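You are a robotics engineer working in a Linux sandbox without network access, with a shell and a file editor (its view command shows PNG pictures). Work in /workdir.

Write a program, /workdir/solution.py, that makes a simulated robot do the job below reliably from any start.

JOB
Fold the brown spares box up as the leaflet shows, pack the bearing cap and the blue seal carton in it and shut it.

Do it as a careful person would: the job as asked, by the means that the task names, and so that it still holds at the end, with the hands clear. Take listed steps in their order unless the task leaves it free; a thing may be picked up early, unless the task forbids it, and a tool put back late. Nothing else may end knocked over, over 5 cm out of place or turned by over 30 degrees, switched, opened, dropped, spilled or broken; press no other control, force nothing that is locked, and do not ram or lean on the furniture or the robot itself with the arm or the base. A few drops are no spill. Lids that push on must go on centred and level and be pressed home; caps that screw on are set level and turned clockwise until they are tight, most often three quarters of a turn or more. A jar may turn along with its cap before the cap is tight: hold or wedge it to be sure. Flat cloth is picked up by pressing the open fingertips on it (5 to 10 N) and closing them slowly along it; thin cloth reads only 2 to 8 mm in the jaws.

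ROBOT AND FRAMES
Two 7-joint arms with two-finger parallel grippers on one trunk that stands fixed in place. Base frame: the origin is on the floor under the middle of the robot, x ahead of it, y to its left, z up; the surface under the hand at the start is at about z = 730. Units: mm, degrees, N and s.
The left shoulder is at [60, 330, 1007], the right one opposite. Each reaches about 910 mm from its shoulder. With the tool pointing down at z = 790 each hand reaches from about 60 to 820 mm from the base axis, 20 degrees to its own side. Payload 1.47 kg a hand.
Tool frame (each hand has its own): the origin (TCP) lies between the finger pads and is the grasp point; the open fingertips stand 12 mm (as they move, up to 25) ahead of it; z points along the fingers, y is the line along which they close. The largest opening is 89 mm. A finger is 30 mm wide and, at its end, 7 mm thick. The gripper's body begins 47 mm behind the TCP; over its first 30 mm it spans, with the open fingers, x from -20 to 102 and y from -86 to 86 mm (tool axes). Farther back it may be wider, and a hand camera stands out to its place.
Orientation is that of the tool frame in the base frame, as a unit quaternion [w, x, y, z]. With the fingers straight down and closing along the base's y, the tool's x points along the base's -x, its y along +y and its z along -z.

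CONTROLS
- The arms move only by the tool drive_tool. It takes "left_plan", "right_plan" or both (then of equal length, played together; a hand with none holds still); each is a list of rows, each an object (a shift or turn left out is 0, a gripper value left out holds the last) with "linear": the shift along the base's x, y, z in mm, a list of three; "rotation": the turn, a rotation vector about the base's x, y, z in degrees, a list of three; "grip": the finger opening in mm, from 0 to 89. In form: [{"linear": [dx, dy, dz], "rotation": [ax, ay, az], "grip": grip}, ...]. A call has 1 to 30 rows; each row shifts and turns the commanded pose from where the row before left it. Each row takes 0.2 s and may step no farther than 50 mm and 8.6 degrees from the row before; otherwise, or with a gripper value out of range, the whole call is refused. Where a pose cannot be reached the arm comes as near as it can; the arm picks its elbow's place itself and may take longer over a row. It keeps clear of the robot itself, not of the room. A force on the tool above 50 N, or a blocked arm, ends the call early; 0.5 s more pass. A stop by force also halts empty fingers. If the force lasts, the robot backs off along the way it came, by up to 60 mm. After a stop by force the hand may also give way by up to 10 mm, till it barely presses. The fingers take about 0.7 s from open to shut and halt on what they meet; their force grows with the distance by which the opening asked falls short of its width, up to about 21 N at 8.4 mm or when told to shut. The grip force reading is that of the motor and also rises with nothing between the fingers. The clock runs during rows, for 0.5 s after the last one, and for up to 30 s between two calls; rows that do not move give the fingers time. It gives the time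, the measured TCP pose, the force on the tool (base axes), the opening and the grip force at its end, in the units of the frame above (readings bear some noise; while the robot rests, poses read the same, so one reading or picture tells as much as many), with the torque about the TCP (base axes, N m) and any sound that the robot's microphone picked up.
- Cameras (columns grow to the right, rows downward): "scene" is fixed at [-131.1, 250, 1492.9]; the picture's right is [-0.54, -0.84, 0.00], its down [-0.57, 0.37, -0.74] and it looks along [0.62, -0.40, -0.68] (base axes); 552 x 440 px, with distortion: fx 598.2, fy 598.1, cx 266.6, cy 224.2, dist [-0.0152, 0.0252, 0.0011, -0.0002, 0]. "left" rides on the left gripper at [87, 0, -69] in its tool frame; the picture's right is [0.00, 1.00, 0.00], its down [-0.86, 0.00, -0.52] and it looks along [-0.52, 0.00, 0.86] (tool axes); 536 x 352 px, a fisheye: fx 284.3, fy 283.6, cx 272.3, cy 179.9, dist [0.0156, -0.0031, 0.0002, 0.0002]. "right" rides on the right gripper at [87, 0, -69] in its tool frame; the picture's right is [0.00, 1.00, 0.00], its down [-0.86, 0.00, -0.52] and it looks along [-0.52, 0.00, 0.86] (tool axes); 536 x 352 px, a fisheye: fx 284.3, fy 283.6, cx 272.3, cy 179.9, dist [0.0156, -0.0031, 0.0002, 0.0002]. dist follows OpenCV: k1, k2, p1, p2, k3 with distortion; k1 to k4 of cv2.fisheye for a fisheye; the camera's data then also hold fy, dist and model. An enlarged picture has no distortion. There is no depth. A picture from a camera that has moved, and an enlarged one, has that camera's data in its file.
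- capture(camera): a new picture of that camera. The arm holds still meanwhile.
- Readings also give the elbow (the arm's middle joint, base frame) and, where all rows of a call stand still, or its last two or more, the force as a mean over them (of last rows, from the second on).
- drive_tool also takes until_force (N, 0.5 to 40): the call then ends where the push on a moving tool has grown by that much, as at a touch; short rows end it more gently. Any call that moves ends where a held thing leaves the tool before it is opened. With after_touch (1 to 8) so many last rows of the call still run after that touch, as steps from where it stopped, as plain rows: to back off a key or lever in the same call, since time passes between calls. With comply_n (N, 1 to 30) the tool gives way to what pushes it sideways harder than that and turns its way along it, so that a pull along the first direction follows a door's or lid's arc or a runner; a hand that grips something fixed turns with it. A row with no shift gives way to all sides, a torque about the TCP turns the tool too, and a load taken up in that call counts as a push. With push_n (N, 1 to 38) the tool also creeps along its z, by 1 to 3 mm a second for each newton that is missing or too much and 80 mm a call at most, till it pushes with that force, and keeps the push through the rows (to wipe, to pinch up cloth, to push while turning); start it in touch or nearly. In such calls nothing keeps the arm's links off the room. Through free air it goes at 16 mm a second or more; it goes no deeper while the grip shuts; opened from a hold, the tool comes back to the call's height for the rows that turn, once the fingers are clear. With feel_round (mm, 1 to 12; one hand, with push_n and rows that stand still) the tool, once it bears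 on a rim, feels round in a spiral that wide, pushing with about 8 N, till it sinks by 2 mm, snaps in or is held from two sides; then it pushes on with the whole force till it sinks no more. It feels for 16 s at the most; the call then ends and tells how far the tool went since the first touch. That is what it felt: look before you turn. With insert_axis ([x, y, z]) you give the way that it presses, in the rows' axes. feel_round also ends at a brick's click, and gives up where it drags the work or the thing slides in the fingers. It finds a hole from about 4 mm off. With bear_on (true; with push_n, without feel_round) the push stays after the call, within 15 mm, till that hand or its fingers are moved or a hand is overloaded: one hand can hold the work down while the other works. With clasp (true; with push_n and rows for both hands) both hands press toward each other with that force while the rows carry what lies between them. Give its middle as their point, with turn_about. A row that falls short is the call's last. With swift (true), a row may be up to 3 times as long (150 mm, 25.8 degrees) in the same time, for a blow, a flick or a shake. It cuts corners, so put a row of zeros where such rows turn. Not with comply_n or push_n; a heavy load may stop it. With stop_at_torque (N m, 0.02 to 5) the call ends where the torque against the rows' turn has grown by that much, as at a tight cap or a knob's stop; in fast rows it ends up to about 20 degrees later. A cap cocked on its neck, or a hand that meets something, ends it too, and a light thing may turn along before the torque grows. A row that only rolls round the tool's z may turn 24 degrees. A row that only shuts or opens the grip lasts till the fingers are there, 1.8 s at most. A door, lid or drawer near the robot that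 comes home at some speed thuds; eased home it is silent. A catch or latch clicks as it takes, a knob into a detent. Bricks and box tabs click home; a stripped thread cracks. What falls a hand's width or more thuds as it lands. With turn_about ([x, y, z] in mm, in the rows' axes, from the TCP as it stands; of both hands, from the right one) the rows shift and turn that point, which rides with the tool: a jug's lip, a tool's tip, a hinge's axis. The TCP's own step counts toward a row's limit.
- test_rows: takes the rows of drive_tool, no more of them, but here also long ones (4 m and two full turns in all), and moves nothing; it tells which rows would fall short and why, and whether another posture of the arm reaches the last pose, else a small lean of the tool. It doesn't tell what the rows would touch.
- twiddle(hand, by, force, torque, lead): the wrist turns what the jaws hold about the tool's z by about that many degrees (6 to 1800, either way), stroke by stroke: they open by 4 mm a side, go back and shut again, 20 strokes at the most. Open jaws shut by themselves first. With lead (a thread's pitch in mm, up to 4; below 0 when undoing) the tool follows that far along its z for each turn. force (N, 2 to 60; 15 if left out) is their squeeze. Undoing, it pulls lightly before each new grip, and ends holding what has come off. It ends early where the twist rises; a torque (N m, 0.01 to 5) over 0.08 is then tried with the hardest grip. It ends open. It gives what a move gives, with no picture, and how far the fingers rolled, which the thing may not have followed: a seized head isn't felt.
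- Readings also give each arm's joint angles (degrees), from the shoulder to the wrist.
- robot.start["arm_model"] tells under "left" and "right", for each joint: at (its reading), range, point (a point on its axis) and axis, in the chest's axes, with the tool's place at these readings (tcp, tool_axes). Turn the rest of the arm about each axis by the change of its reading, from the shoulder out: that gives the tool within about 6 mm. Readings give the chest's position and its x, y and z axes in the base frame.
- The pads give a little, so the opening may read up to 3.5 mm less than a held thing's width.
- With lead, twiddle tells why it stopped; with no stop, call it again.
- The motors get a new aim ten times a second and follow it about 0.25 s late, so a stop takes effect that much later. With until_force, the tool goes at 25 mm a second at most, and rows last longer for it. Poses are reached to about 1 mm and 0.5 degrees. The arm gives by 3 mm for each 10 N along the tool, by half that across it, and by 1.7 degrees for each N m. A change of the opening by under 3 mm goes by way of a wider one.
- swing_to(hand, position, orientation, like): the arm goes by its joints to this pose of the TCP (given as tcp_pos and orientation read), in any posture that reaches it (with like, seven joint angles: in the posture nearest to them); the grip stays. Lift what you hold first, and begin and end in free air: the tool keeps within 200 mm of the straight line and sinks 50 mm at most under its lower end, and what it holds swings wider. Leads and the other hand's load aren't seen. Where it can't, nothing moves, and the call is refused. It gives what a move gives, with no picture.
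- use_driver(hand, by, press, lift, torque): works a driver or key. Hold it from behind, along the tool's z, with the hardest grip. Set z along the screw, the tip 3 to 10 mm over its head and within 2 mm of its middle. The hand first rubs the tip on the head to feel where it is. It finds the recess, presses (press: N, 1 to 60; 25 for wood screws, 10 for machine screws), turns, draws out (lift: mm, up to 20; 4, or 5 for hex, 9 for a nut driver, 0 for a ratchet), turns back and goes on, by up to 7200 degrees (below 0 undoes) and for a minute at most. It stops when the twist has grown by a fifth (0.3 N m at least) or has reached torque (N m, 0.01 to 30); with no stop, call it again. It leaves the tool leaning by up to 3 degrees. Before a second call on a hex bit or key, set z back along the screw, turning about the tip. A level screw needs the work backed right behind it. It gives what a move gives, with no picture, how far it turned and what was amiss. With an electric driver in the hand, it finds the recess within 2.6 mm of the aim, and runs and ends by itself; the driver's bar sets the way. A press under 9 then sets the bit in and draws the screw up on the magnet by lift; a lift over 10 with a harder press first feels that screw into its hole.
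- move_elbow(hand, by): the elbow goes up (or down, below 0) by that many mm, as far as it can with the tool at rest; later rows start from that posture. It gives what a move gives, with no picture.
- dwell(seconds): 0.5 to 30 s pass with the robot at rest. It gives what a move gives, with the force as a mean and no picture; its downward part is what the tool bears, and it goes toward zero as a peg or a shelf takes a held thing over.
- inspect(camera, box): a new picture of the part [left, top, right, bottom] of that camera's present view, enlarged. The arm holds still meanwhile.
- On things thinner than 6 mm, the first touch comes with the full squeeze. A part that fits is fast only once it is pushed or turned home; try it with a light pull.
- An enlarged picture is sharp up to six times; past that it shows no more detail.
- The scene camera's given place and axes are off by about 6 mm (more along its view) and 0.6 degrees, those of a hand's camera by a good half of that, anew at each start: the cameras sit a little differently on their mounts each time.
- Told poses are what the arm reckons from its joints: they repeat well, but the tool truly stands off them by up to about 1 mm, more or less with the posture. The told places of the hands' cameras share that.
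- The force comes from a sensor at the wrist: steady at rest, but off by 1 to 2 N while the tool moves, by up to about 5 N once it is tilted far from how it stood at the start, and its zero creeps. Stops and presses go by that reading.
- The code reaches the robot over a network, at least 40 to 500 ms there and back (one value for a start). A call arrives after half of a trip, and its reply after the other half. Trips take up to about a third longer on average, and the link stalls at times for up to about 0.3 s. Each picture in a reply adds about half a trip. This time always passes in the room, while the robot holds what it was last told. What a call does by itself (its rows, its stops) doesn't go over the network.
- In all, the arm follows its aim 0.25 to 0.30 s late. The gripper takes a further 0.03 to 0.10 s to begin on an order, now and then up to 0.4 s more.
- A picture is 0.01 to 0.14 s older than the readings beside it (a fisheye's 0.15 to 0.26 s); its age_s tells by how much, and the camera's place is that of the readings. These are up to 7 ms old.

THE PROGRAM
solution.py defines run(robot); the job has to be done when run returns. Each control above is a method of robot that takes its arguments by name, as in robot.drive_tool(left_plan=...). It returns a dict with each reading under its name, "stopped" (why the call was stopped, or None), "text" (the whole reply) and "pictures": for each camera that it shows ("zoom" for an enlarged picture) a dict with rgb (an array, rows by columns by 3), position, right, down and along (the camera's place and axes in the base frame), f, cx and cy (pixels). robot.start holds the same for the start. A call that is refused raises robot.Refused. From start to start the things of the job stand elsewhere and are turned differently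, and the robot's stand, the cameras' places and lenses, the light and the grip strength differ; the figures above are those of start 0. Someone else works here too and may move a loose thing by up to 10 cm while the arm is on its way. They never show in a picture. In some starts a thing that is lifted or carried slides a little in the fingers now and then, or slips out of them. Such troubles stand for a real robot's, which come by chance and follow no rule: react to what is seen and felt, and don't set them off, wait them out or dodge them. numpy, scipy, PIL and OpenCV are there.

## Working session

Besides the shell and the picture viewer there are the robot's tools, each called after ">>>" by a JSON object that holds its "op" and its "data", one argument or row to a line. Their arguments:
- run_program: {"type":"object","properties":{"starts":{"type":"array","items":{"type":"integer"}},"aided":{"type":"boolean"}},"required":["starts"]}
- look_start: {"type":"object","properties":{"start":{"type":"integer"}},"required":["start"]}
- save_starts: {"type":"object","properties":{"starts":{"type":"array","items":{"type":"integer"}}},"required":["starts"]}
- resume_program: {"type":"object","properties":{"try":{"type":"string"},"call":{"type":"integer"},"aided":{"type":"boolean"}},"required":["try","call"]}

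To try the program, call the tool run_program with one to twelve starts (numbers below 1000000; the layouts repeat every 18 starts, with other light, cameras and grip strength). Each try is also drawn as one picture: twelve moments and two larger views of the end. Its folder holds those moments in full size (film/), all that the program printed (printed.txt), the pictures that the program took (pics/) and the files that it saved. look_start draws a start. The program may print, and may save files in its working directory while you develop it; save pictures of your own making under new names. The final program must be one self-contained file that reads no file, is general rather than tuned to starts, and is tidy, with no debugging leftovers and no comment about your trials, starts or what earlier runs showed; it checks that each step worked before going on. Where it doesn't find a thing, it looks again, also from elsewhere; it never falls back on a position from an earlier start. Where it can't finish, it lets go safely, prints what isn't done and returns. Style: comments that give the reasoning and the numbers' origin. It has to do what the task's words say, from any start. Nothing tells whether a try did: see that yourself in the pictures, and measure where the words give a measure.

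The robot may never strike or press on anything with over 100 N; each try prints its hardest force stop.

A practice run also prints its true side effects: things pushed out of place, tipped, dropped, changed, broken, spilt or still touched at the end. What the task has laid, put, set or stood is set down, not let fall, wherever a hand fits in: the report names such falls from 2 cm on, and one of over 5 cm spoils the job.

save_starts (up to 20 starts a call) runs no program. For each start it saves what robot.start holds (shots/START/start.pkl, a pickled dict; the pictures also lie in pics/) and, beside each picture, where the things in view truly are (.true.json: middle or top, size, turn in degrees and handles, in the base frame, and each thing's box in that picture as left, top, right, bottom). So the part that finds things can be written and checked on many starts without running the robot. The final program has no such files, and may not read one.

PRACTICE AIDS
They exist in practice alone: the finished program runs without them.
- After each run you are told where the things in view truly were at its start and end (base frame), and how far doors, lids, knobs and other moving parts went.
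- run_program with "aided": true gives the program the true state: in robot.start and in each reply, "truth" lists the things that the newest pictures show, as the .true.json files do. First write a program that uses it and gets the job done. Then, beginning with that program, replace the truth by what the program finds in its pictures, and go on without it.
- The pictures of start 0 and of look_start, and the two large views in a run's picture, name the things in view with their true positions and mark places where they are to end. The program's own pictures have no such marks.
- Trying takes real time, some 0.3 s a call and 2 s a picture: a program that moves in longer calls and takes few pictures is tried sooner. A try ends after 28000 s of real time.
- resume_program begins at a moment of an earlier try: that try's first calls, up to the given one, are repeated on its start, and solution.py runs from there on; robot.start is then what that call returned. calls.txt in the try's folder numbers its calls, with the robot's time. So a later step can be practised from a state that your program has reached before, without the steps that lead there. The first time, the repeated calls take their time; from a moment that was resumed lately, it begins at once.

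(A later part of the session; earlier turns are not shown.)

```bash
cd /workdir; wc -l src/*.py dev/hook.py; cat build.sh; cat src/a_base.py
```

```text
  109 src/a_base.py
  296 src/b_vision.py
  225 src/c_plan.py
  164 src/d_arm.py
  530 src/e_job.py
  118 dev/hook.py
 1442 total
#!/bin/bash
# usage: build.sh            -> final program;  build.sh "dict(truebox=1)" -> with the dev hook
cd /workdir
cat src/a_base.py src/b_vision.py src/c_plan.py src/d_arm.py src/e_job.py > solution.py
if [ -n "$1" ]; then sed "s|dict(CONFIG)|$1|" dev/hook.py >> solution.py; fi
python3 -m py_compile solution.py && wc -l solution.py
"""Fold a die-cut mailer box, pack a bearing cap and a seal carton in it and shut it."""
import re

import cv2
import numpy as np
from scipy import ndimage
from scipy.optimize import least_squares
from scipy.spatial.transform import Rotation

# ---------------------------------------------------------------------------------------------
# Dimensions (mm).  Box frame: origin on the bench under the middle of the base panel, +y toward
# the front wall (the robot's left), +x toward the far side.  The blank's figures are measured
# from rectified top views of it, the gripper's from pictures of the fingers.
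# ---------------------------------------------------------------------------------------------
BENCH_Z = 730.0
CARD = 3.0
PIVOT_Z = 1.5                   # creases turn about the middle of the card
SIDE_X, SIDE_EDGE = 101.5, 153.0
EAR_Y, EAR_END = 83.2, 142.0
WALL_Y = 86.6                   # front wall at +, back wall at -
ROLL_Y, INNER_Y, FRONT_EDGE = 137.8, 144.4, 194.8
LID_Y, FLAP_Y, FLAP_EDGE = -137.5, -300.6, -345.0
WING_X, WING_EDGE = 97.0, 141.5
RIM_Z = 54.0

SHOULDER = {'left': np.array([60., 330., 1007.]), 'right': np.array([60., -330., 1007.])}
CAMERA_AT = np.array([87., 0., -69.])       # in the tool frame
CAMERA_TILT = 31.2                          # between the camera's axis and the tool's
PAD_HALF = 15.0                             # half the width of a finger
WRIST_BACK, WRIST_OFFSET = 247.0, 76.0      # TCP to the wrist's level, and that level to its centre
ELBOW_OUT = 35.0                            # more than the hand ever leans outward in a stroke


def tip_z(opening):
    """How far the fingertips stand ahead of the TCP at this opening."""
    return float(np.interp(opening, [0, 15, 30, 45, 60, 75, 89], [25, 25.4, 25, 23.7, 21.3, 17.5, 12]))


class Trouble(Exception):
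    """A step has not worked and cannot be put right."""


# ---------------------------------------------------------------------------------------------
# Geometry
# ---------------------------------------------------------------------------------------------
def cosd(a):
    return np.cos(np.radians(a))


def sind(a):
    return np.sin(np.radians(a))


def wrap(a):
    return (a + 180) % 360 - 180


def turn(vector):
    """Rotation matrix of a rotation vector in degrees."""
    return Rotation.from_rotvec(np.radians(vector)).as_matrix()


def turn_vector(matrix):
    return np.degrees(Rotation.from_matrix(matrix).as_rotvec())


def about_z(angle):
    return turn([0, 0, angle])


def tool(camera, lean=0, toward=0):
    """Fingers down, the camera on the side of azimuth `camera`, the wrist leaning `toward`."""
    return turn([-lean * sind(toward), lean * cosd(toward), 0]) @ about_z(camera) @ np.diag([1., -1., -1.])


def arc(y, z, radius, angle):
    """Point on a circle about a crease that runs along x."""
    return y + radius * cosd(angle), z + radius * sind(angle)


class Frame:
    """A frame that lies on the bench."""

    def __init__(self, x, y, yaw):
        self.x, self.y, self.yaw = float(x), float(y), float(yaw)
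        self.origin = np.array([x, y, BENCH_Z], float)
        self.axes = about_z(yaw)

    def __iter__(self):
        return iter((self.x, self.y, self.yaw))

    def point(self, p):
        return self.origin + np.asarray(p, float) @ self.axes.T

    def local(self, p):
        return (np.asarray(p, float) - self.origin) @ self.axes

    def child(self, x, y, yaw=0):
        return Frame(*self.point([x, y, 0])[:2], self.yaw + yaw)

    def pose(self, p, rotation, spot, grip=None):
        """Waypoint that puts `spot` (tool frame) at p, with p and rotation given in this frame."""
        r = self.axes @ rotation
        return self.point(p) - r @ np.asarray(spot, float), r, grip


WORLD = Frame(0, 0, 0)
```

```bash
cd /workdir; cat src/e_job.py
```

```text
# ---------------------------------------------------------------------------------------------
# The job
# ---------------------------------------------------------------------------------------------
def looking_down(frame, x, y, height, grip, azimuth=0):
    """Waypoint that puts a hand's camera above this place, looking straight down."""
    return frame.pose([x, y, height], tool(azimuth, CAMERA_TILT, azimuth + 180), CAMERA_AT, grip)


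BENDS = {'side': (153, 2), 'flap': (146, 0.5), 'wing': (164, 2)}


class Job:
    def __init__(self, robot):
        readings = dict(robot.start)
        self.left, self.right = Hand(robot, 'left', readings), Hand(robot, 'right', readings)
        self.hands = {'left': self.left, 'right': self.right}
        self.box = self.planner = self.held = None
        self.items, self.folded, self.packed, self.shut = {}, [], [], False

    # ----- finding things ---------------------------------------------------------------------
    def survey(self):
        """Find the blank, calibrate both cameras on its creases and map the bench."""
        for hand in sorted(self.hands.values(), key=lambda hand: abs(hand.aim[0][1])):
            hand.swing(*looking_down(WORLD, 560, 220 * hand.sign, 470, None)[:2])
        lines = box_lines([])
        for _ in range(3):
            high = {name: [] for name in self.hands}
            # What the open fingers hide in the first picture shows in the second.
            for x, grip in ((560, 89), (440, 0)):
                for name, hand in self.hands.items():
                    hand.hover(looking_down(WORLD, x, 220 * hand.sign, 470, grip))
                    high[name].append(hand.look())
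            self.box = max((search_box(views, lines, Frame(520, -150, 0), 330, np.arange(-70, 71, 1.5)) for views in high.values()), key=lambda found: found[0])[1]
            views = {name: [] for name in self.hands}
            # Seen from two sides, an offset of the camera parts from an offset of the blank.
            for hand, other in ((self.left, self.right), (self.right, self.left)):
                self.stand_by(other)
                y = 30 if hand is self.left else -120
                for place, azimuth in (((-50, y), 0), ((0, y + 70 * hand.sign), 90 * hand.sign)):
                    hand.hover(self.box.pose([*place, 170], tool(azimuth), TIPS, 0))
                    views[hand.name].append(hand.look())
            fits = [fit_box(view, self.box, lines) for seen in views.values() for view in seen]
            if all(agree.min() >= 4 for _, agree in fits):
                break
            self.stand_by(self.right)
        else:
            raise Trouble('the blank was not found')
        self.box, mounts = calibrate({name: views[name] + high[name] for name in views}, self.box, lines)
        for name, hand in self.hands.items():
            hand.mount = mounts[name]
            for view in high[name]:
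                view.mount = mounts[name]
        high = high['left'] + high['right']
        for name in ITEMS:
            found = find_item(high, name)
            if found:
                self.items[name] = found
        self.planner = Planner(Bench(high, self.items.values()), self.items)

    def stand_by(self, hand, box=None):
        """Up and off to the hand's own end of the box."""
        hand.rise(130)
        y = 230 if hand is self.left else -340
        hand.hover((box or self.box).pose([0, y, 230], tool(70 * hand.sign), TIPS, 0))
        if not hand.in_posture():
            hand.swing(*hand.aim)

    def locate(self, hand):
        """Correct the box's pose by a look from beside the holding hand."""
        y = 110 if hand is self.left else -340 if self.held == 'lid' else -150
        lines = box_lines(self.folded)
        hand.rise(110)
        if not hand.in_posture():
            self.stand_by(hand)
        for z in (150, 260, 200):
            hand.hover(self.box.pose([0, y, z], tool(80 * hand.sign), TIPS, 0))
            view = hand.look()
            box, agree = fit_box(view, self.box, lines)
            if agree.min() < 3 or agree.sum() < 12:         # someone may have moved it
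                box, agree = fit_box(view, search_box([view], lines, self.box, 140, self.box.yaw + np.arange(-40, 41, 2))[1], lines)
            if agree.min() >= 3 and agree.sum() >= 12:
                self.box = box
                return view
        raise Trouble('the box was lost from sight')

    def find(self, name):
        """Look for an item with the left hand: where it last was, then round the box."""
        places = [self.box.child(x, y) for x, y in ((60, 150), (0, 300), (200, 50), (0, -50))]
        if name in self.items:
            places.insert(0, self.items[name])
        self.left.rise(130)
        for place in places:
            self.left.hover(looking_down(WORLD, place.x - 30, place.y, 330, 89))
            found = find_item([self.left.look()], name)
            if found:
                self.items[name] = found
                return found
        raise Trouble(f'the {name} was not found')

    # ----- getting ready for a step -----------------------------------------------------------
    def let_go(self):
        for hand in self.hands.values():
            if hand.bearing:
                hand.rise(110)
        self.held = None

    def hold(self, name):
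        if self.held != name:
            self.let_go()
            hand, place, _ = HOLDS[name]
            self.stand_by(self.left if hand == 'right' else self.right)
            hand = self.hands[hand]
            hand.rise(110)
            if not hand.in_posture():
                self.stand_by(hand)
            above, near = (self.box.pose([*place, z], holding_tool(name), HEEL, 0) for z in (110, 10))
            hand.hover(above)
            hand.move([above, near], step=25)
            hand.bear_down(28)          # at a friction of 0.5 this holds against the scoop's 8 N
            self.held = name

    def slide_box(self, steps):
        """Pinch a standing side and slide the box to where the next steps are within reach."""
        sides = [s for s in (1, -1) if ('side', s) in self.folded]
        side = max(sides, key=lambda s: self.planner.suits(self.box, ('handle', s)))
        goal = self.planner.better_place(self.box, self.folded, steps, side)
        if goal is None or self.planner.suits(goal, steps[0]) < self.planner.suits(self.box, steps[0]) + 5:
            return
        self.let_go()
        self.stand_by(self.left, max(self.box, goal, key=lambda frame: frame.y))
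        self.locate(self.right)
        start, hand = np.array(list(self.box)), self.right

        def handle(t, z, grip):
            return Frame(*(start + t * (np.array(list(goal)) - start))).pose([103 * side, -20, z], tool(-90), TIPS, grip)

        hand.move([handle(0, 110, 44), handle(0, 20, 44)], step=30)
        if not 1 < hand.grip(0) < 8:
            raise Trouble('the side is not between the fingers')
        hand.move([handle(t, 20, 0) for t in np.linspace(0.1, 1, 10)], step=15)
        self.box = goal
        hand.grip(44)
        hand.rise(110)

    def make_ready(self, steps):
        """Bring the box within reach, hold it down and see where it then lies."""
        name = hold_for(steps[0])
        holder, place, _ = HOLDS[name]
        worker = self.left if holder == 'right' else self.right
        for _ in range(3):
            if self.folded and self.planner.suits(self.box, steps[0]) < 0:
                self.slide_box(steps)
            self.hold(name)
            self.locate(worker)
            if np.hypot(*(self.hands[holder].at(self.box, HEEL)[:2] - place)) < 16:
                return worker
            self.let_go()
        raise Trouble('the box does not stay where it is seen')

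    # ----- folding ----------------------------------------------------------------------------
    def scoop(self, panel, radius, chain=False):
        """Get a flat panel's edge onto the outer finger's pad and raise it by 40 degrees.

        The finger is too thick to go under the card.  So one corner of the pad is pressed against
        the edge and lifts it by friction, while the hand rolls till the other corner is back on
        the bench; a small twist then brings that corner under the edge.  Returns the hand's pose
        as a function of the panel's angle."""
        hand, frame, edge = self.hands[panel.hand], panel.frame(self.box), -panel.length
        first, second = panel.corner(-PAD_HALF), panel.corner(PAD_HALF)
        square, rolled = panel.rotation(5, 3.2, 4.5), panel.rotation(-13, 6.2, 4.5)
        level = second - [0, 0, (rolled @ (second - first))[2] / rolled[2, 2]]      # as high as `first`
        y0 = panel.along - PAD_HALF * panel.camera
        y1 = y0 + (rolled @ (level - first))[1]

        def at(x, z):
            return frame.pose([x, y0, z], square, first, SCOOP_OPENING)

        def load():
            return (hand.force() - free) @ frame.axes

        def swept(angle, opening=SCOOP_OPENING):
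            # The squeeze fades as the panel comes to lie on the pad; past upright the tip takes over.
            bite = (np.interp(angle, [10, 25, 50], [squeeze, squeeze + 4, 18]) if chain
                    else np.interp(angle, [20, 35, 60], [squeeze, squeeze * 0.7, 2]))
            over, early = np.interp(angle, [85, 110], [0, 1]), np.interp(angle, [25, 60], [1, 0])
            r = radius - bite - 5 * over
            p = [met + radius - r * cosd(angle) - 1.5 * over * sind(angle), y1,
                 bench + r * sind(angle) + sag * np.interp(angle, [20, 50], [1, 0]) + 1.5 * over * (1 - cosd(angle))]
            lean = np.interp(angle, [8, 20, 60, 90], [10, SCOOP_LEAN, SCOOP_LEAN, 0])
            spot = level + over * (second - level) + panel.corner(PAD_HALF, opening) - second
            return frame.pose(p, panel.rotation(-13 * early, lean, -4.5 * early), spot, opening)

        hand.swing(*at(edge + 9, 110)[:2])
        hand.move([at(edge + 9, 110), at(edge + 9, 9)], step=30)
        free = hand.force()
        if not hand.touch([0, 0, -10], 2):
            raise Trouble('the panel is not under the finger')
        top = hand.at(frame, first)[2]
        for _ in range(5):
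            hand.move([at(edge - 6, top + 4), at(edge - 6, top + 1)])
            # Where the edge overhangs the bench there is nothing to touch.
            bench = hand.at(frame, first)[2] if hand.touch([0, 0, -4.5], 2) else top - 2.5
            if bench > top - 1.3:                   # still on the card
                edge -= 4
                continue
            # Half a millimetre higher the corner rides over the edge, so it slides pressed on the bench.
            hand.move([at(edge - 6, bench - 1), at(edge + 7, bench - 1)], step=3)
            aim = edge + 7 + (8 + load()[0]) / 1.2          # for 8 N, at the finger's 1.2 N/mm
            hand.move([at(aim, bench - 1)])
            met = hand.at(frame, first + [0, panel.corner(0, hand.opening())[1] - first[1], 0])[0] - 1
            squeeze = aim - met
            # The arm bends under that load and moves the corner up or down: aim off by as much.
            sag = bench - 1 + load()[2] / 3 - hand.at(frame, first)[2]
            roll = [(7.5, y0, rolled, first), (7.5, y0, panel.rotation(-13, 6.2, 0), first),
                    (7.5, y1, panel.rotation(-13, 6.2, -4.5), level), (12, y1, panel.rotation(-13, 10.2, -4.5), level)]
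            way = [frame.pose([met + squeeze + z * z / 2 / radius, y, bench + z + sag], rotation, spot)
                   for z, y, rotation, spot in roll]
            way += [swept(a) for a in [np.degrees(19 / radius)] + [15, 20] * chain + [30, 40]]
            hand.move(way, step=2.5, spin=4)
            if np.hypot(load()[0], load()[2]) > 2:  # the crease pushes back with 3 to 7 N
                return swept, load
            hand.move([at(edge - 6, 30)])
        raise Trouble('the panel did not come up')

    def fold_panel(self, step, furthest, seconds):
        """A crease keeps only about 0.6 of its bend, so the panel goes over well past upright."""
        panel = PANELS[step]
        hand, aim = self.hands[panel.hand], furthest + 4
        swept, load = self.scoop(panel, panel.length)
        hand.move([swept(a, np.interp(a, [50, 120], [SCOOP_OPENING, 25])) for a in np.linspace(48, aim, 17)])
        for _ in range(4):                          # the arm gives under the load: make that up
            hand.wait(seconds)
            x, _, z = hand.at(panel.frame(self.box), panel.corner(0, hand.opening()))
            short = furthest - np.degrees(np.arctan2(z - PIVOT_Z - CARD / 2, -x))
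            if short < 2:
                break
            aim += short
            hand.move([swept(aim, 25)])
        pressed = np.hypot(load()[0], load()[2])
        # The jaws open on the way back, or the inner finger would pull the panel out again.
        hand.move([swept(a, np.interp(a, [70, 120], [42, 25])) for a in np.linspace(aim, 62, 10)[1:]])
        hand.rise(110)
        if pressed < 1.5:
            raise Trouble('the panel slid off the finger')

    def fold_ears(self, hand, end):
        """Sweep both ears of one end inward with the shut fingers, 36 mm from their creases."""
        rotation = tool(EAR_CAMERA * end)
        axes = rotation[:2, :2]
        for side in (-1, 1):
            def at(angle, gap=0, z=14):
                along = np.array([-side * sind(angle), end * cosd(angle)])
                out = np.array([side * cosd(angle), end * sind(angle)])
                corner = axes @ (np.clip(2.5 * out @ axes, -1, 1) * [16, 13])      # half the shut fingers' section
                p = [103 * side, EAR_Y * end] + 36 * along + (CARD / 2 + gap) * out + corner
                return self.box.pose([*p, z], rotation, TIPS, 0)

            hand.move([at(-40, 8, 100), at(-40, 8)], step=30)      # an ear splays out by up to 25 degrees
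            hand.move([at(a) for a in np.linspace(-40, 160, 17)])
            hand.wait(2)
            hand.move([at(a) for a in np.linspace(160, 85, 6)] + [at(85, 0, 100)])

    def right_sides(self):
        """Folding the ears leans the sides out again; stand them up so the front wall clears the ears."""
        rotation = tool(EAR_CAMERA)
        half = np.abs(rotation[0, :2]) @ [PAD_HALF, 12]
        for side in (1, -1):
            def at(gap, z):
                return self.box.pose([side * (SIDE_X + half + gap), 60, z], rotation, TIPS, 0)

            self.left.move([at(28, 100), at(28, 38)], step=30)
            self.left.move([at(-1.5, 38), at(14, 38)], step=8)
            self.left.move([at(21, 100)])

    def roll_front_wall(self):
        """Raise the front wall, roll its inner half over the ears and squeeze its tabs home."""
        hand, panel = self.left, PANELS['front']
        self.right_sides()
        self.scoop(panel, FRONT_EDGE - WALL_Y, chain=True)

        def pad(finger, y, z, lean, opening):
            """The tip of the outer (1) or the inner (-1) finger at this place."""
            return self.box.pose([0, y, z], tool(0, lean, 90), [0, -finger * opening / 2, tip_z(opening)], opening)

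        def inner(wall, bend, distance):
            """The inner wall's outer face, this far from the fold, at these angles of wall and fold."""
            y, z = arc(*arc(WALL_Y, PIVOT_Z, ROLL_Y - WALL_Y, wall), distance, wall + bend)
            return arc(y, z, CARD / 2, wall + bend - 90)

        # The outer pad bends both outer creases and lets them spring back: the inner wall then
        # stands about upright, 130 mm from the middle.
        way = [pad(1, *arc(WALL_Y, PIVOT_Z, 91, a), lean, opening) for a, lean, opening in zip(
            np.linspace(50, 93, 7), np.maximum(np.linspace(20, -4, 7), 0), np.linspace(75, 34, 7))]
        way += [pad(1, *arc(92, RIM_Z, 40, a), 0, 30) for a in (114, 126, 138, 150, 162)]
        hand.move(way[:7], step=15)
        hand.move(way[7:], step=15)
        hand.move(way[::-1][1:-2] + [pad(1, 152, 120, 20, 60), pad(1, 158, 120, 20, 0)], step=25)
        # Shut fingers lay it over the ears.  Then they rub outward along it, which draws the wall
        # upright and brings them to a known place on it.
        way = [pad(-1, 158, 74, 20, 0)]
        for wall, bend, lean in ((50, 35, 18), (60, 44, 14), (68, 54, 10), (75, 66, 6), (80, 78, 3), (83, 90, 0), (85, 102, 0)):
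            y, z = inner(wall, bend, 36)
            way.append(pad(-1, y + 6, z, lean, 0))
        hand.move(way[:4], step=15)
        hand.move(way[4:6], step=15)
        hand.move(way[6:], step=15)
        hand.move([pad(-1, 44, 46, 0, 0)], step=8)
        hand.move([pad(-1, 43, 62, 0, 0)], step=8)
        # The inner finger stays on it while the outer one opens over the rim and backs the wall.
        way = [pad(-1, 43, 62, 0, opening) for opening in range(6, 67, 6)]
        way += [pad(-1, 43, 61, 24, opening) for opening in (66, 59, 52)]
        hand.move(way, step=15)
        way = []
        for angle, lean in ((180, 22), (192, 18), (202, 16), (213, 12), (225, 8)):
            y, z = arc(80, 53, 38, angle)
            way.append(pad(-1, y, z, lean, (90.5 - y) / cosd(lean)))
        hand.move(way[:3], step=15)
        hand.move(way[3:] + [pad(-1, 58, 23, 4, 32), pad(1, 89, 20, 0, 30)], step=15)
        # The tabs scrape over the floor, so they are pushed low down, and by the arm too if they stick.
        hand.move([pad(1, 89, 7, 0, opening) for opening in (34, 26, 20, 14, 8)])
        for lift in (0, 1, 2, 3):
            hand.move([pad(1, 85 + 2.5 * lift, 7 + 1.5 * lift, 0, 0)])
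            thickness = hand.grip(0)
            if thickness < 10.5:                    # wall, ear and inner wall: three cards
                break
        hand.move([pad(1, 95, 9, 0, 26), pad(1, 95, 70, 0, 26)])
        hand.move([self.box.pose([0, 77, 62], tool(0), TIPS, 0)])
        hand.touch([0, 0, -12], 15)
        hand.wait(1)
        hand.rise(110)
        if not 6 < thickness < 12.5:
            raise Trouble('the front wall is not locked')

    def lid_pusher(self, angle, radius):
        """Shut fingers behind the lid, on a circle about the back wall's lower crease."""
        lean = np.interp(angle, [10, 50, 90], [35, 30, 10])
        return self.box.pose([0, *arc(-WALL_Y, PIVOT_Z, radius, 180 - angle)], tool(0, lean, -90), TIPS, 0)

    def lid_closer(self, angle, radius):
        """Shut fingers on the lid, while it stands open by this angle on the upright back wall."""
        y, z = arc(-WALL_Y, 52.4, radius, angle)
        return self.box.pose([0, y - 2.5 * sind(angle), z + 2.5 * cosd(angle)], tool(0, 10, -90), TIPS, 0)

    def raise_lid(self):
        """Lift the lid by its flap so that it stays off the bench, then bend both creases from behind."""
        hand = self.right

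        def by_flap(angle, grip, up=14):
            y, z = arc(-WALL_Y, PIVOT_Z, -FLAP_Y - WALL_Y, 180 - angle)
            return self.box.pose([0, y + up * sind(angle), z + up * cosd(angle)], tool(0, 0.75 * angle, 90), TIPS, grip)

        hand.hover(by_flap(0, 80, 100))
        hand.move([by_flap(0, 80, 100), by_flap(0, 80)], step=30)
        if not 1 < hand.grip(0) < 8:
            raise Trouble('the flap is not between the fingers')
        hand.move([by_flap(a, 0) for a in [*np.linspace(4, 52, 10), *np.linspace(45, 22, 4)]])
        hand.grip(70)
        hand.shift(self.box.axes @ [0, 10, 70])
        hand.move([self.box.pose([0, y, z], tool(0, lean, -90), TIPS, 0)
                   for y, z, lean in ((-345, 170, 20), (-345, 8, 35), (-293, 8, 35))], step=30)
        hand.move([self.lid_pusher(a, 200) for a in np.linspace(5, 50, 9)]
                  + [self.lid_pusher(a, 190) for a in np.linspace(56, 86, 6)]
                  + [self.lid_closer(a, 135) for a in np.linspace(90, 55, 6)])
        hand.move([self.lid_closer(a, 135) for a in np.linspace(65, 105, 5)]
                  + [self.lid_pusher(a, 190) for a in np.linspace(72, 40, 6)])
        hand.move([self.box.pose([0, -310, 140], tool(0, 20, -90), TIPS, 0)])
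        hand.rise(230)

    def fold(self, step, worker):
        kind, sign = split(step)
        if kind == 'ears':
            self.fold_ears(worker, sign)
        elif kind == 'front':
            self.roll_front_wall()
        elif kind == 'back':
            self.raise_lid()
        else:
            self.fold_panel(step, *BENDS[kind])

    # ----- packing ----------------------------------------------------------------------------
    def best_grasp(self, name, item):
        """The tool's rotation at the item and at its place in the box: as upright as reach allows."""
        options = []
        for azimuth in range(0, 360, 180 if name == 'bearing cap' else 90):
            for lean in range(-24, 25, 6):          # along the pads, which then still lie flat on the item
                for tilt in (-10, -5, 0, 5, 10):
                    rotation = tool(azimuth, lean, azimuth) @ turn([tilt, 0, 0])
                    pick = [item.pose([0, 0, z], rotation, TIPS) for z in (8, 80)]
                    place = self.box.child(*PLACES[name], 90 - azimuth)
                    put = [place.pose([0, 0, z], rotation, TIPS) for z in (8, 80)]
                    spare = min(reach_margin('left', tcp, r) for tcp, r, _ in pick + put)
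                    cost = abs(lean) + 3 * abs(tilt) + abs(wrist_roll('left', *pick[0][:2]) - 30) / 30
                    options.append((cost - 5 * min(spare - 3, 0), rotation, place))
        return min(options, key=lambda option: option[0])[1:]

    def in_box(self, name):
        """Whether the item lies on the floor of the box, clear of where the wings and the flap go."""
        length, width, _ = ITEMS[name]
        corners = self.box.local(self.items[name].point([[x * length / 2, y * width / 2, 0] for x in (-1, 1) for y in (-1, 1)]))
        return bool((np.abs(corners[:, :2]) < [88, 68]).all())

    def pack(self, name):
        hand, width = self.left, ITEMS[name][1]
        item = self.find(name)
        for _ in range(4):                          # until it lies still under the hand
            rotation, place = self.best_grasp(name, item)
            hand.hover(item.pose([0, 0, 85], rotation, TIPS, 89))
            seen = find_item([hand.look()], name, near=item) or self.find(name)
            moved, item = np.linalg.norm(seen.origin - item.origin), seen
            self.items[name] = item
            if moved < 10:
                break
        rotation, place = self.best_grasp(name, item)
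        low = 6 + np.abs(rotation[2, :2]) @ [PAD_HALF, width / 2 + 14]     # keeps a leaning tip off the bench
        hand.move([item.pose([0, 0, z], rotation, TIPS, width + 24) for z in (85, 40)], step=25)
        if hand.move([item.pose([0, 0, low], rotation, TIPS)], step=5, until_force=8):
            raise Trouble(f'a finger came down on the {name}')
        if abs(hand.grip(0) - width) > 7:
            raise Trouble(f'the {name} is not between the fingers')
        hand.carrying = True
        clear = low + RIM_Z + 14
        hand.move([item.pose([0, 0, clear], rotation, TIPS)], step=20)
        hand.hover(place.pose([0, 0, clear], rotation, TIPS))
        if abs(hand.opening() - width) > 7:
            raise Slipped(f'the {name} slipped out of the fingers')
        hand.move([place.pose([0, 0, z], rotation, TIPS) for z in (clear, low + 28)], step=15)
        hand.touch([0, 0, -30], 3)
        hand.carrying = False
        hand.grip(width + 16)
        hand.rise(110)

    def pack_all(self):
        self.let_go()
        self.stand_by(self.right)
        for name in ITEMS:
            for _ in range(5):
                self.locate(self.left)
                try:
                    self.pack(name)
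                    self.items[name] = self.box.child(*PLACES[name])
                    self.find(name)
                    if self.in_box(name):
                        self.packed.append(name)
                        break
                except Trouble as trouble:
                    print('Trying again:', trouble)
                    self.get_clear()
            else:
                raise Trouble(f'the {name} is not in the box')

    # ----- shutting ---------------------------------------------------------------------------
    def shut_lid(self):
        """The left fingers hold the box by its front wall while the lid comes over, then tuck the
        flap in.  The wings' slanted edges lead themselves in."""
        left, right = self.left, self.right
        self.locate(left)

        def tucker(y, z):
            return self.box.pose([0, y, z], tool(90, 20, 90), [-PAD_HALF, 0, 25], 0)

        left.move([tucker(74, 110), tucker(74, 66)], step=25)
        left.bear_down(12)
        right.hover(self.box.pose([0, -310, 230], tool(0, 20, -90), TIPS, 0))
        right.move([self.box.pose([0, -310, 100], tool(0, 30, -90), TIPS, 0)]
                   + [self.lid_pusher(a, 190) for a in np.linspace(25, 86, 10)])
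        right.move([self.lid_closer(a, np.interp(a, [42, 90], [110, 135])) for a in (80, 70, 60, 54)])
        for a in (48,42):
            if right.move([self.lid_closer(a, np.interp(a, [42, 90], [110, 135]))], until_force=14): raise Trouble('jam')
        left.rise(68)
        left.move([tucker(110, 68)])
        for a in (35,30,25,19): right.move([self.lid_closer(a, 110)])
        left.move([tucker(70, 68)], step=8)
        right.move([self.lid_closer(a, 110) for a in (16, 12)])
        left.move([tucker(100, 68)], step=8)
        self.stand_by(left)
        right.move([self.lid_closer(a, 110) for a in (9, 6, 3)])
        right.move([self.lid_closer(a, 110) for a in (1,)])
        right.move([self.lid_closer(a, 110) for a in (-2,)])
        right.wait(3)
        right.move([self.lid_closer(a, 110) for a in (-4,)])
        right.wait(3)
        right.move([self.lid_closer(a, 110) for a in (2,)])
        right.move([self.lid_closer(a, 110) for a in (5, 10, 20)])
        right.rise(130)
        right.wait(20)
        self.shut = True

    # ----- all of it --------------------------------------------------------------------------
    def get_clear(self):
        """Open whatever pinches, set nothing down from a height, and lift both hands."""
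        for hand in self.hands.values():
            hand.aim, hand.carrying = hand.aim if hand.bearing else hand.pose(), False
            if not hand.bearing and 1 < hand.opening() < 60:
                hand.grip(hand.opening() + 20)
        for hand in sorted(self.hands.values(), key=lambda hand: hand.bearing):
            hand.rise(130)
        self.held = None

    def do_all(self):
        self.survey()
        first = max((1, -1), key=lambda s: self.planner.suits(self.box, ('side', s)))
        steps = [('side', first), ('side', -first), ('ears', -1), ('ears', 1), 'front',
                 'flap', ('wing', 1), ('wing', -1), 'back']
        while steps := [step for step in steps if step not in self.folded]:
            for tries_left in (2, 1, 0):
                try:
                    self.fold(steps[0], self.make_ready(steps))
                    break
                except Trouble as trouble:
                    if not tries_left:
                        raise
                    print('Trying again:', trouble)
                    self.get_clear()
            self.folded.append(steps[0])
        self.pack_all()
        self.shut_lid()
        self.stand_by(self.right)


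def run(robot):
    job = Job(robot)
    try:
        job.do_all()
        print('The box is folded, packed and shut.')
    except (Trouble, robot.Refused) as trouble:
        print(f'Not finished: {trouble}.  Folded: {job.folded}; packed: {job.packed}; the lid is not shut.')
        try:
            job.get_clear()
        except (Trouble, robot.Refused) as trouble:
            print(f'The hands are not clear: {trouble}.')
```

```bash
cd /workdir; cat src/d_arm.py
```

```text
# ---------------------------------------------------------------------------------------------
# Moving
# ---------------------------------------------------------------------------------------------
class Slipped(Trouble):
    """The carried item has left the fingers."""


class Hand:
    """One arm.  Rows are steps from the commanded pose, so that pose is kept here as `aim`."""

    def __init__(self, robot, name, readings):
        self.robot, self.name = robot, name
        self.readings = readings                    # the newest reply; both hands share it
        self.sign = 1 if name == 'left' else -1
        self.model = readings['arm_model'][name]
        self.mount = np.zeros(6)
        self.aim = self.pose()
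        self.carrying = self.bearing = False

    def call(self, control, **arguments):
        reply = getattr(self.robot, control)(**arguments)
        self.readings.update(reply)
        return reply

    def pose(self):
        w, x, y, z = self.readings[self.name + '_orientation']
        return np.array(self.readings[self.name + '_tcp_pos'], float), Rotation.from_quat([x, y, z, w]).as_matrix()

    def force(self):
        return np.array(self.readings[self.name + '_force'], float)

    def opening(self):
        return self.readings[self.name + '_gripper_width']

    def at(self, frame, spot=TIPS):
        """Where a spot of the tool is, in that frame."""
        tcp, rotation = self.pose()
        return frame.local(tcp + rotation @ spot)

    def move(self, waypoints, step=40, spin=8, **options):
        """Drive through waypoints (TCP, rotation, grip).  True if `until_force` ended the way."""
        goals, rows, (p, r) = [], [], self.aim
        for tcp, rotation, grip in waypoints:
            shift, twist = tcp - p, turn_vector(rotation @ r.T)
            n = max(1, int(np.ceil(max(np.linalg.norm(shift) / step, np.linalg.norm(twist) / spin))))
            row = {'linear': (shift / n).tolist(), 'rotation': (twist / n).tolist()}
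            rows += [row if grip is None else {**row, 'grip': float(grip)}] * n
            goals += [(p + shift * k / n, turn(twist * k / n) @ r, grip) for k in range(1, n + 1)]
            p, r = tcp, rotation
        for first in range(0, len(rows), 30):
            why = self.call('drive_tool', **{self.name + '_plan': rows[first:first + 30]}, **options)['stopped']
            if why:
                self.aim = self.pose()
                if 'as was asked' in why:
                    return True
                if 'left the tool' not in why:
                    raise Trouble(f'the {self.name} arm was {why}')
                if self.carrying:
                    raise Slipped('an item slipped out of the fingers')
                # Card that slides off between the pads also counts as a loss: go on from that row.
                row = re.search(r'row (\d+)', why)
                return self.move(goals[first + (int(row[1]) - 1 if row else 0):], step, spin, **options)
        self.aim = p, r
        return False

    def shift(self, vector, grip=None, **options):
        return self.move([(self.aim[0] + vector, self.aim[1], grip)], **options)

    def touch(self, vector, force):
        """Feel along the vector; rows of 2 mm keep the overshoot under 1 mm."""
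        return self.shift(vector, step=2, until_force=force)

    def grip(self, opening):
        self.shift(np.zeros(3), opening)
        return self.opening()

    def wait(self, seconds):
        self.call('dwell', seconds=seconds)

    def links(self, joints):
        """Elbow, TCP and the tool's rotation at these joint angles, by the arm model."""
        model, p, r, points = self.model, SHOULDER[self.name] * [0, 0, 1], np.eye(3), []
        for axis, point, angle in zip(np.array(model['axis']), np.array(model['point']), joints - model['at']):
            points.append(p + r @ point)
            r = r @ turn(axis * angle)
            p = points[-1] - r @ point
        return points[3], p + r @ model['tcp'], r @ np.array(model['tool_axes']).T

    def posture(self, tcp, rotation):
        """Joint angles for a pose, the elbow swung outward.  Under an upright elbow the wrist flips
        when the hand leans back near the body, and it then stands in the other arm's way."""
        wrist = tcp - WRIST_BACK * rotation[:, 2] - SHOULDER[self.name]
        azimuth = np.degrees(np.arctan2(wrist[1], wrist[0]))
        outward = self.sign * np.array([-sind(azimuth), cosd(azimuth), 0])
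        up = self.sign * np.cross(wrist / np.linalg.norm(wrist), outward)

        def errors(joints):
            elbow, p, r = self.links(joints)
            elbow = elbow - SHOULDER[self.name]
            swivel = np.degrees(np.arctan2(elbow @ outward, elbow @ up))
            return np.r_[p - tcp, 4 * turn_vector(r @ rotation.T), 0.2 * (swivel - ELBOW_OUT)]

        low, high = (np.array(self.model['range']) + [10, -10]).T
        guess = [-self.sign * azimuth - 60, 35, 60, 110, -35, 60, self.sign * wrist_roll(self.name, tcp, rotation)]
        return least_squares(errors, np.clip(guess, low + 1, high - 1), bounds=(low, high)).x

    def in_posture(self):
        return np.abs(self.posture(*self.pose()) - self.readings[self.name + '_joint angles']).max() < 35

    def swing(self, tcp, rotation):
        """Go by the joints into that posture.  The tool may stray by 200 mm on the way."""
        x, y, z, w = Rotation.from_matrix(rotation).as_quat().tolist()
        try:
            self.call('swing_to', hand=self.name, position=tcp.tolist(), orientation=[w, x, y, z],
                      like=self.posture(tcp, rotation).tolist())
            self.aim = self.pose()
        except self.robot.Refused:
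            self.hover((tcp, rotation, None))

    def hover(self, waypoint):
        """Go to a pose in free air, or as near to it as the arm reaches with ease."""
        tcp, rotation, grip = waypoint
        roll = wrist_roll(self.name, tcp, rotation)
        rotation = about_z(np.clip(roll, -145, 145) - roll) @ rotation
        away = (tcp - SHOULDER[self.name]) * [1, 1, 0]
        places = [tcp + d * away / np.linalg.norm(away) for d in sorted(range(-300, 301, 10), key=abs)]
        tcp = next((p for p in places if reach_margin(self.name, p, rotation) > 5), tcp)
        # Turning in two halves keeps the last joint away from its stop, which lies behind the wrist.
        here, facing = self.aim
        swing = wrist_roll(self.name, tcp, rotation) - wrist_roll(self.name, here, facing)
        half = [((here + tcp) / 2, about_z(swing / 2) @ facing, grip)] if abs(swing) > 120 else []
        self.move(half + [(tcp, rotation, grip)])

    def bear_down(self, force):
        """Touch down and go on pressing.  The arm flexes sideways under the load and would shove
        the card, so that push is driven out at the tips' stiffness of 1.5 N/mm."""
        free, slide = self.force(), np.zeros(3)
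        if not self.touch([0, 0, -14], 3):
            raise Trouble('there is nothing under the holding hand')
        self.bearing = True
        for _ in range(4):
            rows = [{'linear': slide.tolist()}] + [{'linear': [0, 0, 0]}] * 5
            self.call('drive_tool', **{self.name + '_plan': rows}, push_n=force, insert_axis=[0, 0, -1], bear_on=True)
            load = self.force() - free
            if abs(load[2] - force) < 3 and np.hypot(*load[:2]) < 2:
                break
            slide = load * [1, 1, 0] / 1.5

    def rise(self, height):
        """Straight up until the tips are this high.  After a push the commanded pose lies below the
        measured one, so it is taken anew once the hand is free."""
        if self.bearing:
            self.aim, self.bearing = self.pose(), False
            self.shift([0, 0, 22], step=7)
            self.aim = self.pose()
        missing = height - self.at(WORLD)[2]
        if missing > 2:
            self.shift([0, 0, missing])

    def look(self):
        self.wait(0.5)                              # a fisheye picture is up to 0.26 s old
        return View(self.call('capture', camera=self.name)['pictures'][self.name], self.mount)
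```

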